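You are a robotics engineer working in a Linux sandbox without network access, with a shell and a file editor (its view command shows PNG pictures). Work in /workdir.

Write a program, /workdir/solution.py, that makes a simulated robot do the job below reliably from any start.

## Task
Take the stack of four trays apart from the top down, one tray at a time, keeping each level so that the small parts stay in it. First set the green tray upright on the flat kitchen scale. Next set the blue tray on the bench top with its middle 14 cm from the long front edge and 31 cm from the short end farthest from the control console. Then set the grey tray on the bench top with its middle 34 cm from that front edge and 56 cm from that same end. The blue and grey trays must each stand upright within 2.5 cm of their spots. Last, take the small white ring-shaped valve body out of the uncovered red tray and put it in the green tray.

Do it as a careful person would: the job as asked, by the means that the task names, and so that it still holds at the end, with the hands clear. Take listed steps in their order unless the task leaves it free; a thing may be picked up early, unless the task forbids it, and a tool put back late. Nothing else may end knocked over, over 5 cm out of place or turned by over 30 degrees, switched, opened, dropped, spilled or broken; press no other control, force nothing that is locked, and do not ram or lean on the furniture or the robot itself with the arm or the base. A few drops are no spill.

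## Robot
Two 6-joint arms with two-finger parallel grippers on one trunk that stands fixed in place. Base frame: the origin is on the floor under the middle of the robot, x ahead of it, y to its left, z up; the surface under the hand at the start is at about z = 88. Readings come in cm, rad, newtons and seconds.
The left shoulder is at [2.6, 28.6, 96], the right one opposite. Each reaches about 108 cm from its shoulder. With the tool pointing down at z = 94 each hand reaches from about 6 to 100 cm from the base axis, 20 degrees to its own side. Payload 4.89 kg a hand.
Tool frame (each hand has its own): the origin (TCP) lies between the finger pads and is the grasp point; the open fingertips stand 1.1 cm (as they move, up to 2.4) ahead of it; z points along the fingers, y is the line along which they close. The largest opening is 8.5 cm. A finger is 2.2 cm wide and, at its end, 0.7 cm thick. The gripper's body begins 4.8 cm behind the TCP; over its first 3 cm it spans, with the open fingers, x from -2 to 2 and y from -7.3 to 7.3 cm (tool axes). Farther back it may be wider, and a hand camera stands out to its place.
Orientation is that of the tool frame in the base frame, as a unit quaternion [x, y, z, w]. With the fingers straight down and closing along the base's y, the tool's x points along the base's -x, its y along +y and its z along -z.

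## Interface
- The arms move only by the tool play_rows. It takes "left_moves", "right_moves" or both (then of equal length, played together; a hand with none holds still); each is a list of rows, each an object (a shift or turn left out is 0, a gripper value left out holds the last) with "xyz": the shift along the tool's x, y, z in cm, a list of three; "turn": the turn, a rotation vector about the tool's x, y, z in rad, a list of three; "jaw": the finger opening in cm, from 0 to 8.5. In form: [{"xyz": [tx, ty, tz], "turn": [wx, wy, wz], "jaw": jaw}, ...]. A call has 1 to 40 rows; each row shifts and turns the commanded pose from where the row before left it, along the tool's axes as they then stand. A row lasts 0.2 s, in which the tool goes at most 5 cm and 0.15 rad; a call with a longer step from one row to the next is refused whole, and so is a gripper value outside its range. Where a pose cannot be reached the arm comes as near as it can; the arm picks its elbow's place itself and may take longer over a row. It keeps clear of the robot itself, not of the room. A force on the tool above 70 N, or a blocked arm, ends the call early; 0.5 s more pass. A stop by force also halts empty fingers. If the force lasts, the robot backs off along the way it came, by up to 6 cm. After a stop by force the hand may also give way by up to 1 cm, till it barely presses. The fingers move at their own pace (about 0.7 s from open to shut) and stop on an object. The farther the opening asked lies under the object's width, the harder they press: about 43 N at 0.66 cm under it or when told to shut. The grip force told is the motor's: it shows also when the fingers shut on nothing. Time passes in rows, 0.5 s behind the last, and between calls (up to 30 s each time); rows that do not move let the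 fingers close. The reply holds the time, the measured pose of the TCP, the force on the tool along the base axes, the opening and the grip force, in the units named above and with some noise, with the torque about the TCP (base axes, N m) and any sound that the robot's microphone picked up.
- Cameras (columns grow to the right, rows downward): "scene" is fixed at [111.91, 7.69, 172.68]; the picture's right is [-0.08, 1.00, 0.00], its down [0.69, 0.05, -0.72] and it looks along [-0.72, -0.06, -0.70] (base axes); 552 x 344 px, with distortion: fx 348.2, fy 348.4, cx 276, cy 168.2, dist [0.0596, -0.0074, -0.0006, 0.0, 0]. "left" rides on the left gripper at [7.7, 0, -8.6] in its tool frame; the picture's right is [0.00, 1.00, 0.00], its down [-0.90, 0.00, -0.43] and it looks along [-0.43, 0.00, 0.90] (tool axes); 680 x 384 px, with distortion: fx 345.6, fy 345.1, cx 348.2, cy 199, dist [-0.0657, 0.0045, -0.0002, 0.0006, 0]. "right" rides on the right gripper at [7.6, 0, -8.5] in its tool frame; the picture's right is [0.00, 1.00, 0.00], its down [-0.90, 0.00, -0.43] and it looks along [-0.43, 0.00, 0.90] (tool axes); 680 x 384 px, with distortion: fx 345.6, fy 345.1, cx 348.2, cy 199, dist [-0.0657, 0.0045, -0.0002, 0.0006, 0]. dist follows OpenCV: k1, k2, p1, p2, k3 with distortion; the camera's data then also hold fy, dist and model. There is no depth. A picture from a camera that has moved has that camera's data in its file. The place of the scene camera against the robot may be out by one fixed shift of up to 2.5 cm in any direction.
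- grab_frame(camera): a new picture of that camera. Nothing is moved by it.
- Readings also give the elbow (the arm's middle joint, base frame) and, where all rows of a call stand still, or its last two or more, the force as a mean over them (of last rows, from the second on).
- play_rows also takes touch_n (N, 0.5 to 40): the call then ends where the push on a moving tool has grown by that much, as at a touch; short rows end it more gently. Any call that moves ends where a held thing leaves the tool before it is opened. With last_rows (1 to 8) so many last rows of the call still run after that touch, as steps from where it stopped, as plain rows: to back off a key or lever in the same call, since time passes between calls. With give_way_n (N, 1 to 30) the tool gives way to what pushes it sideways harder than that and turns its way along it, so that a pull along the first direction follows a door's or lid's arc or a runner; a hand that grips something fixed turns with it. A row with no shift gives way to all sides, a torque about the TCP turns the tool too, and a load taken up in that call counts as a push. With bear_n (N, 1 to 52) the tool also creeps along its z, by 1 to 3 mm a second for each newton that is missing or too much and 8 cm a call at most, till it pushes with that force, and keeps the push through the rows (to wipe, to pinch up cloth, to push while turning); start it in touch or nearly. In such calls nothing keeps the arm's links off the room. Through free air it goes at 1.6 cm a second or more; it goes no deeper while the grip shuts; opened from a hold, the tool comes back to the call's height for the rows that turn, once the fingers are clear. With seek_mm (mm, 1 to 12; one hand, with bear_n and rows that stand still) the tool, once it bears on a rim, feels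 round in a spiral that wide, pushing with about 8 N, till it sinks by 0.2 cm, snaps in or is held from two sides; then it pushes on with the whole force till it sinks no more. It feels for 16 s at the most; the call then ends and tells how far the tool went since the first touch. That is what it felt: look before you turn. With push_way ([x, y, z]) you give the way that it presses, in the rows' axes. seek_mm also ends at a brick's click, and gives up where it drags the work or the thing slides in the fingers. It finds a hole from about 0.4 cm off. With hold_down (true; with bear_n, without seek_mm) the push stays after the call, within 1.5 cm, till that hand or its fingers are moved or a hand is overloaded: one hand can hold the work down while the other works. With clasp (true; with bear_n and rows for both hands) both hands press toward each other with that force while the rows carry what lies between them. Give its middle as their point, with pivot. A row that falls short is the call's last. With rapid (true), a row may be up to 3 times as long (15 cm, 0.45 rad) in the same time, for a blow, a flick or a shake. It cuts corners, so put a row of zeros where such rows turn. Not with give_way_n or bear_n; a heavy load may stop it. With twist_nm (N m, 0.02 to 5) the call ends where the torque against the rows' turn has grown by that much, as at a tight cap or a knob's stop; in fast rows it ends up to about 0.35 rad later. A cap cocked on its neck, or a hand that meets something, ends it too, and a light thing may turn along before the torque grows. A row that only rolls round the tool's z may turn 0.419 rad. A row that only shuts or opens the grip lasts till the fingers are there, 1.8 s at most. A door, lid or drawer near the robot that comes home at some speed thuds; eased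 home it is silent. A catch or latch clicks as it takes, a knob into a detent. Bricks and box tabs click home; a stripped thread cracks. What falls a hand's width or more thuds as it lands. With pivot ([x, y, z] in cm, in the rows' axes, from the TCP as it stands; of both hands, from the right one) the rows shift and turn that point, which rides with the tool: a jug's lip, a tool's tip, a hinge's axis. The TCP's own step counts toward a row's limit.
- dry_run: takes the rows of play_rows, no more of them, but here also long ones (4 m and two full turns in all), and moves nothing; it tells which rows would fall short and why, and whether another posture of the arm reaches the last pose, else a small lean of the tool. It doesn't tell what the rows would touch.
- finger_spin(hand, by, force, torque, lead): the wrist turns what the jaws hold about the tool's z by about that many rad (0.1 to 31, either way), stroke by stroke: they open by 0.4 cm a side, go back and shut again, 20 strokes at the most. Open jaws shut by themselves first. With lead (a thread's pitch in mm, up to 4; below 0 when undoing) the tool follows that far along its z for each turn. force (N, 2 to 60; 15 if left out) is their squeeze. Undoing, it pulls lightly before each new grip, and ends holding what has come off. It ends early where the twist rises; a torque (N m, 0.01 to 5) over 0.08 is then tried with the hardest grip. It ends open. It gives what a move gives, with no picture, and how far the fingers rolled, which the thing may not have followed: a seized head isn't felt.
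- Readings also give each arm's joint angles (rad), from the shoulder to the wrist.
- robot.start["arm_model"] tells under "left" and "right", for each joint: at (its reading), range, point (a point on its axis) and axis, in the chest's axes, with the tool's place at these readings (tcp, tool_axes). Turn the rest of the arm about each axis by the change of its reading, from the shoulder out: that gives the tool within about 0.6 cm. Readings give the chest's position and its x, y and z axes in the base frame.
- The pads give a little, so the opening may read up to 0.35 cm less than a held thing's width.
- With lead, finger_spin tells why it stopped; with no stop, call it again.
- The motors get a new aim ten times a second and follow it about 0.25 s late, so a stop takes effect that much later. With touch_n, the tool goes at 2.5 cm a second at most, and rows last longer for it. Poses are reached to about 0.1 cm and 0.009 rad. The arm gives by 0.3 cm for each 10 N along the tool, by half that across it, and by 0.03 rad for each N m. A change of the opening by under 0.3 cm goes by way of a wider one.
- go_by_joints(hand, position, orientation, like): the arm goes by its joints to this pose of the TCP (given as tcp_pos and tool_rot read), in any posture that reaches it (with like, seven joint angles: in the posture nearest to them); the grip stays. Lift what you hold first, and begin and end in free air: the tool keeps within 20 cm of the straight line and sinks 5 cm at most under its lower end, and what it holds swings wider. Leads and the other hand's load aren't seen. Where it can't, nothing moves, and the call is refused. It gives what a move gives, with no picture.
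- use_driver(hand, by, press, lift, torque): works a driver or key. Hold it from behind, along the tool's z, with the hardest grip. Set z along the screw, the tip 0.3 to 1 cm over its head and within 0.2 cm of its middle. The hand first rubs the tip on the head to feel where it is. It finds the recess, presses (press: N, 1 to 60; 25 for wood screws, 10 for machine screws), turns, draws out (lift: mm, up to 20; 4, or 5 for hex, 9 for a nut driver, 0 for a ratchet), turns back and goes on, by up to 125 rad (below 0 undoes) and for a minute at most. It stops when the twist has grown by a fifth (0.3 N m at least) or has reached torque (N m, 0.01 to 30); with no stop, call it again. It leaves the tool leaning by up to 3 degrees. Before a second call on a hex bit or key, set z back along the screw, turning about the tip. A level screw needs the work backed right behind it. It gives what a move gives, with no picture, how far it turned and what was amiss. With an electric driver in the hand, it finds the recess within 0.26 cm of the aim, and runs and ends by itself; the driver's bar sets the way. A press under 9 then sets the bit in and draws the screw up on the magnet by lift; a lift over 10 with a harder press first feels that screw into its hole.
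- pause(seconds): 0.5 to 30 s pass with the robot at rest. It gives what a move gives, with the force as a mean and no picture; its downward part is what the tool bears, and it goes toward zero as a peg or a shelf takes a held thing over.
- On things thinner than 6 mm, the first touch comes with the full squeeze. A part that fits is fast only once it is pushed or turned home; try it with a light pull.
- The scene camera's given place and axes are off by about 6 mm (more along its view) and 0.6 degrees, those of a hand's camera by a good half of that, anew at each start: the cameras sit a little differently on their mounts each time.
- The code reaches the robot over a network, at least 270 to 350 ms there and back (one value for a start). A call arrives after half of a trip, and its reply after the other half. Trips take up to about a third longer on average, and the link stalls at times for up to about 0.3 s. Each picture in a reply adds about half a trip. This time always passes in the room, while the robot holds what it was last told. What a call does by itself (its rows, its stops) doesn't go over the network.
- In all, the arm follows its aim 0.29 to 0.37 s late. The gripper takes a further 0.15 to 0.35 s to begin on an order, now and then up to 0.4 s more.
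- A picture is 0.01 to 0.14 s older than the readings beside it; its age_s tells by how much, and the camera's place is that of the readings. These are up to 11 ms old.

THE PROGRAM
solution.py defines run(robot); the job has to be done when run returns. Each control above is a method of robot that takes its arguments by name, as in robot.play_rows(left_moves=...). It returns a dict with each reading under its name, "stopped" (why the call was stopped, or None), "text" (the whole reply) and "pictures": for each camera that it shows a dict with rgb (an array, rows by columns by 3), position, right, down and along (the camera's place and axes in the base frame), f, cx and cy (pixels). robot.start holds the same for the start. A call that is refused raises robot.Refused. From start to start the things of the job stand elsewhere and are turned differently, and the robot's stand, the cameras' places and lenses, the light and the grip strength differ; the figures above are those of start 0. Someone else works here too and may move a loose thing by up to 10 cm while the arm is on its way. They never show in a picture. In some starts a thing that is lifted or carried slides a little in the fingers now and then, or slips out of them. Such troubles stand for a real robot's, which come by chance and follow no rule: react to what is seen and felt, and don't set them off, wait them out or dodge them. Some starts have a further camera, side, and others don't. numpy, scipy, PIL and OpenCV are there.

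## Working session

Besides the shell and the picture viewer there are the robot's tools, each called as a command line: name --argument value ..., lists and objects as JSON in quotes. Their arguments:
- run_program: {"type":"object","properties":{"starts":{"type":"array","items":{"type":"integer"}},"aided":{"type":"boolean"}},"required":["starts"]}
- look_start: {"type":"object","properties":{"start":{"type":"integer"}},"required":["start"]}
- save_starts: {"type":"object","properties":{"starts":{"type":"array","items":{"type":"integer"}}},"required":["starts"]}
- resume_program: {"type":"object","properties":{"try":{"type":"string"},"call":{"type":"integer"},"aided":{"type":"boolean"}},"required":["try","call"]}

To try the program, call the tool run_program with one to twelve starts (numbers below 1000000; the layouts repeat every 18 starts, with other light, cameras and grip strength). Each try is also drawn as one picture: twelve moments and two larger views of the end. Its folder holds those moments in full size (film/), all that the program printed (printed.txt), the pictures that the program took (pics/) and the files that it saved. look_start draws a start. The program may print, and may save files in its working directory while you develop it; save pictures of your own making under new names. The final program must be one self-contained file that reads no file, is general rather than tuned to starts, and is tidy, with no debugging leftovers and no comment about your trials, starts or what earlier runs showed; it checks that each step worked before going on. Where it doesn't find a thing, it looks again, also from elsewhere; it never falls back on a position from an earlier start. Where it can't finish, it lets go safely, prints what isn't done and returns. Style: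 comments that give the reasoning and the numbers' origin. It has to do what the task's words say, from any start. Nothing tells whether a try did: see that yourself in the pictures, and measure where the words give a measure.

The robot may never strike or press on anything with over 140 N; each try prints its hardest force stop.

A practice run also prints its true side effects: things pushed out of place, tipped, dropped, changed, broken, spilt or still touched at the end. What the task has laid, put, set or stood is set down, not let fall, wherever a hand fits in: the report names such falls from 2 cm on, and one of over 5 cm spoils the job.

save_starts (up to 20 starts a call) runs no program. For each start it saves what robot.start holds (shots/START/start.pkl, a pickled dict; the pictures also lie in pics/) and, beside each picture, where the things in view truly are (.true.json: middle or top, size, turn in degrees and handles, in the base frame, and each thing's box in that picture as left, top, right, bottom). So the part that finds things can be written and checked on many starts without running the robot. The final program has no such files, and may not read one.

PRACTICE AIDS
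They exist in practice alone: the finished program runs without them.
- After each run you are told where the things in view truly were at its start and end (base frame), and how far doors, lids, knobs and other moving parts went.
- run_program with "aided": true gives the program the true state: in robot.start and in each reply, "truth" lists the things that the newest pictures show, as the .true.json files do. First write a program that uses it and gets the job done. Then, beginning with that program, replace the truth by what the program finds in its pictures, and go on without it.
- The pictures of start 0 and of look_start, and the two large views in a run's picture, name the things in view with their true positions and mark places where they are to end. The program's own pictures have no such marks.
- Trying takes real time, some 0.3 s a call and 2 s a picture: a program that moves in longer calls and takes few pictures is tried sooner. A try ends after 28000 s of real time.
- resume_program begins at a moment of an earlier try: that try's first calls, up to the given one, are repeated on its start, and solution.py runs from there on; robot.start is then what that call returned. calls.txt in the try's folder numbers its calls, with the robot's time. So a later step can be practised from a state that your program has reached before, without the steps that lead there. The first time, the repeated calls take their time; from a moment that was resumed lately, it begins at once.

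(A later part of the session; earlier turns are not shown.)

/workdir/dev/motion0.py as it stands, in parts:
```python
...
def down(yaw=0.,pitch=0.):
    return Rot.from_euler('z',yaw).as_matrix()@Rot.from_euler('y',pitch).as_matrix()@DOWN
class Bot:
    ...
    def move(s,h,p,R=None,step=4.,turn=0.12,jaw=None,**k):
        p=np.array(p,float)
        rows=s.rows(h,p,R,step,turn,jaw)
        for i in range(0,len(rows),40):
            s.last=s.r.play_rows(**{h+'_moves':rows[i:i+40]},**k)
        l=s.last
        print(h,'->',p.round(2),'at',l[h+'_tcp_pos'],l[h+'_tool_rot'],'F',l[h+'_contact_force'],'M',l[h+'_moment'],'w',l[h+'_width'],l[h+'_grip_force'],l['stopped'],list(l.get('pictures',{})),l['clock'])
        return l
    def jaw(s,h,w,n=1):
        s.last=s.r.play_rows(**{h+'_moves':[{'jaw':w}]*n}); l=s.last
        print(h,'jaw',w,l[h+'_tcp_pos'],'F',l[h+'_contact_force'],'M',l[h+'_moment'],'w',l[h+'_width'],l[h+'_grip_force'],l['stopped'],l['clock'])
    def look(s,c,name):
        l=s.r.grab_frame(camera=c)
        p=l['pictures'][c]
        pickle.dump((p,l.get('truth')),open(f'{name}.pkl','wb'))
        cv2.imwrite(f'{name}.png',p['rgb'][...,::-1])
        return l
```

View /tmp/m.png

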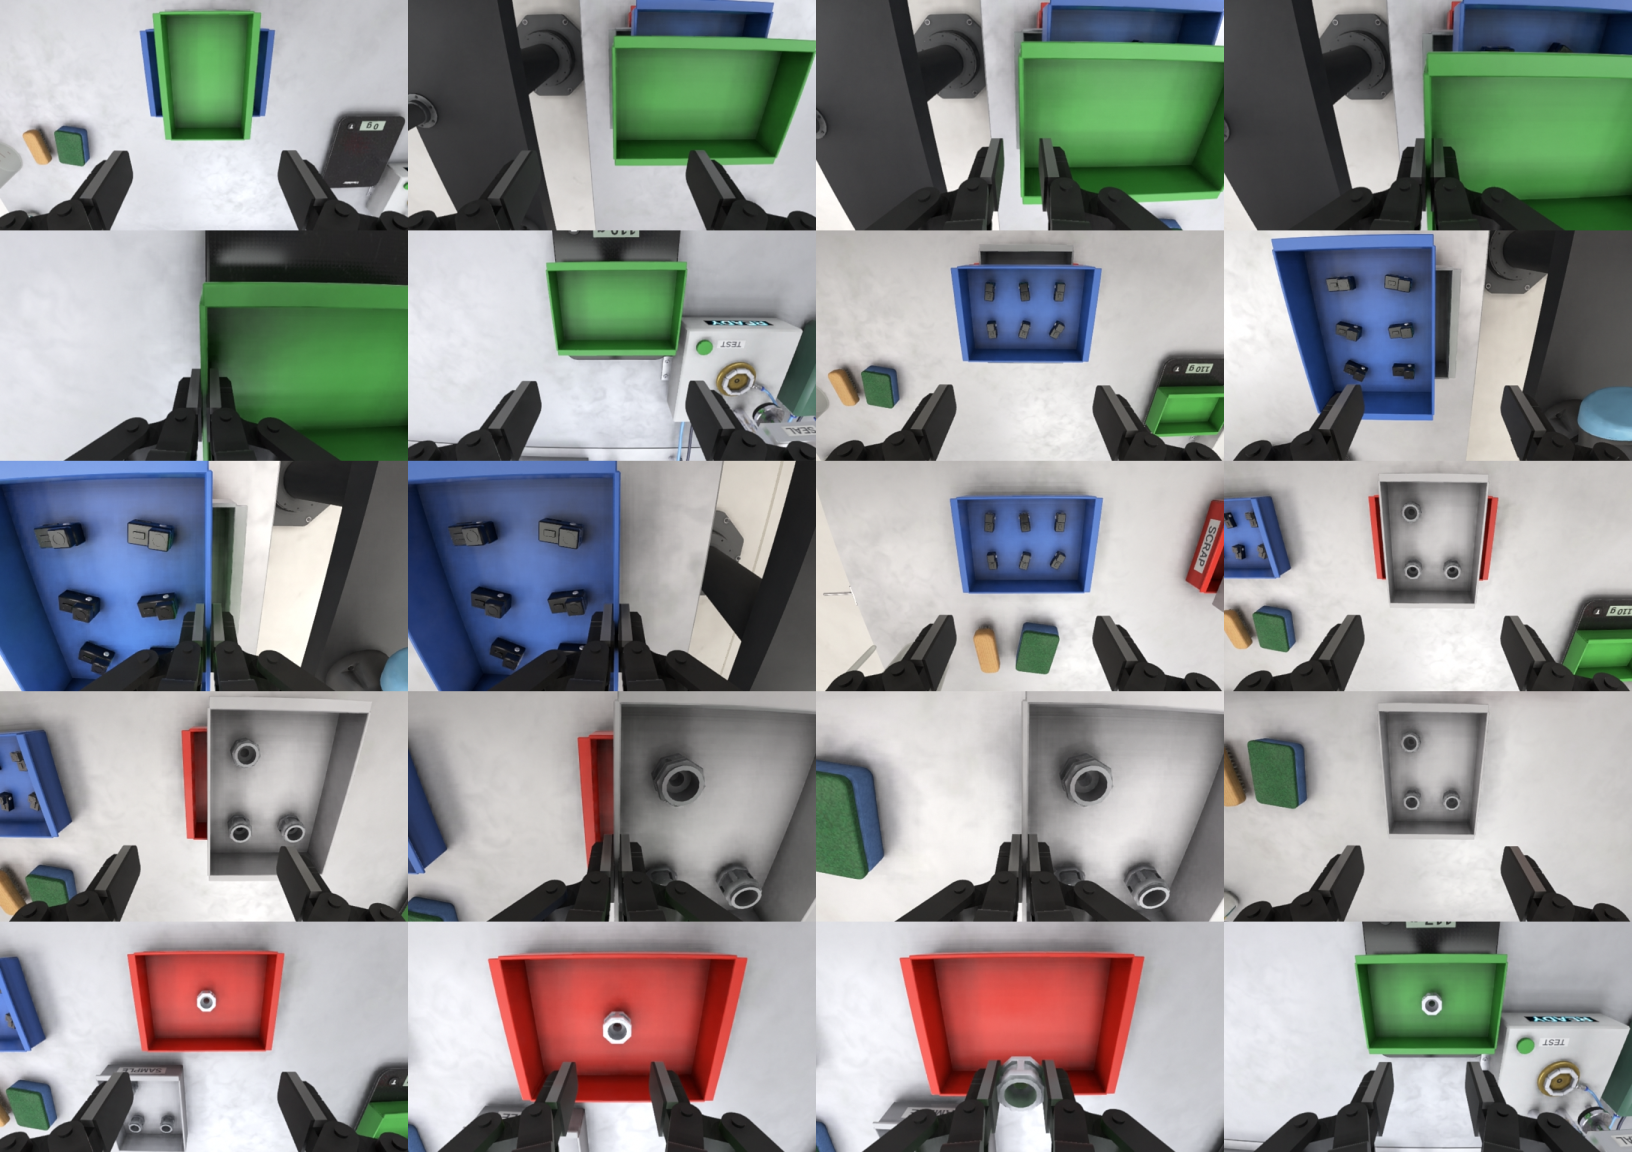

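```bash
cd /workdir; cat dev/motion0.py > solution.py; cat >> solution.py <<'E'
def find(l,name):
    T=l['truth']; T=T if isinstance(T,list) else T['things']
    return [t for t in T if t['name']==name]
def show(l,*names):
    for n in names:
        for t in find(l,n): print('   TRUE',n,t.get('centre',t.get('top')),t.get('yaw'),t.get('tilt'))
def run(robot):
    b=Bot(robot); S=robot.start
    bench=np.array(find(S,'bench top')[0]['top']); fx,ey=bench[0]-22,bench[1]-96
    pan=np.array(find(S,'kitchen scale pan')[0]['top'])
    def tray(h,name,off,yaw,dest,yaw2,tag,via):
        c=np.array(find(b.last,name)[0]['centre']) if find(b.last,name) else np.array(find(S,name)[0]['centre'])
        b.move(h,[c[0]+2,c[1],c[2]+22],down(0),jaw=8.5)
        l=b.look(h,tag+'0'); show(l,name)
        t=find(l,name)[0]; c=np.array(t['centre']); top=t['foot_top_z'][1]; H=t['size'][2]
        g=np.array([c[0]+off[0],c[1]+off[1],top-0.3])
        b.move(h,g+[0,0,9],down(yaw),jaw=8.5)
        l=b.look(h,tag+'1'); show(l,name)
        t=find(l,name)[0]; c=np.array(t['centre']); top=t['foot_top_z'][1]; H=t['size'][2]
        g=np.array([c[0]+off[0],c[1]+off[1],top-0.3])
        b.move(h,g+[0,0,4],down(yaw),jaw=2.2)
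        l=b.look(h,tag+'2'); show(l,name)
        b.move(h,g,down(yaw),touch_n=6)
        b.jaw(h,0); show(b.last,name)
        b.move(h,g+[0,0,2],down(yaw),step=0.7); show(b.last,name)
        l=b.look(h,tag+'4'); show(l,name)
        o=Rot.from_euler('z',yaw2-yaw).as_matrix()@np.array([off[0],off[1],0])
        d=np.array(dest)+o+[0,0,H-0.3]
        b.move(h,g+[0,0,2]+via,down(yaw),step=2); show(b.last,name)
        b.move(h,d+[0,0,3],down(yaw2),step=2); show(b.last,name)
        l=b.look(h,tag+'6'); show(l,name)
        b.move(h,d-[0,0,1],down(yaw2),step=0.3,touch_n=4); show(b.last,name)
        b.jaw(h,2.0)
        b.move(h,d+[0,0,6],down(yaw2),step=2)
        b.move(h,np.array(dest)+[0,0,26],down(0),jaw=8.5)
        l=b.look(h,tag+'8'); show(l,name)
    b.move('right',[fx+8,ey+22,126],down(0)); b.look('right','e0')
    b.move('left',[pan[0]-2,pan[1],118],down(0)); l=b.look('left','s0'); show(l,'kitchen scale pan')
    tray('left','passed tray',[-8.52,0],-np.pi/2,pan+[0.3,0,0],-np.pi/2,'g',[0,20,0])
    b.move('left',[45,40,125],down(0))
    tray('right','housing tray',[-6.52,0],np.pi/2,[fx+14,ey+31,88],np.pi/2,'b',[0,-22,0])
    tray('right','sample tray',[0,-6.52],0,[fx+34,ey+56,88],0,'y',[18,0,0])
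    b.move('right',[40,-35,125],down(0))
    c=np.array(find(S,'passed tray')[0]['centre'])
    b.move('left',[c[0],c[1],112],down(0))
    l=b.look('left','v0'); show(l,'valve body','scrap tray')
    v=min((np.array(t['centre']) for t in find(l,'valve body')),key=lambda p:np.linalg.norm(p[:2]-c[:2]))
    b.move('left',v+[0,0,10],down(0),jaw=4.5)
    l=b.look('left','v1')
    v=min((np.array(t['centre']) for t in find(l,'valve body')),key=lambda p:np.linalg.norm(p[:2]-c[:2]))
    b.move('left',v+[0,0,1.4],down(0),step=1,touch_n=5)
    b.jaw('left',0)
    b.move('left',v+[0,0,11],down(0),step=2)
    l=b.look('left','v3'); show(l,'valve body')
    b.move('left',pan+[0,0,9],down(0),step=3)
    l=b.look('left','v4'); show(l,'valve body')
    b.move('left',pan+[0,0,2],down(0),step=0.5,touch_n=3)
    b.jaw('left',4.5)
    b.move('left',pan+[0,0,24],down(0),step=3)
    l=b.look('left','v5'); show(l,'valve body','passed tray')
    print('end'+'\n.'*300)
E
```

```text
(no output)
```

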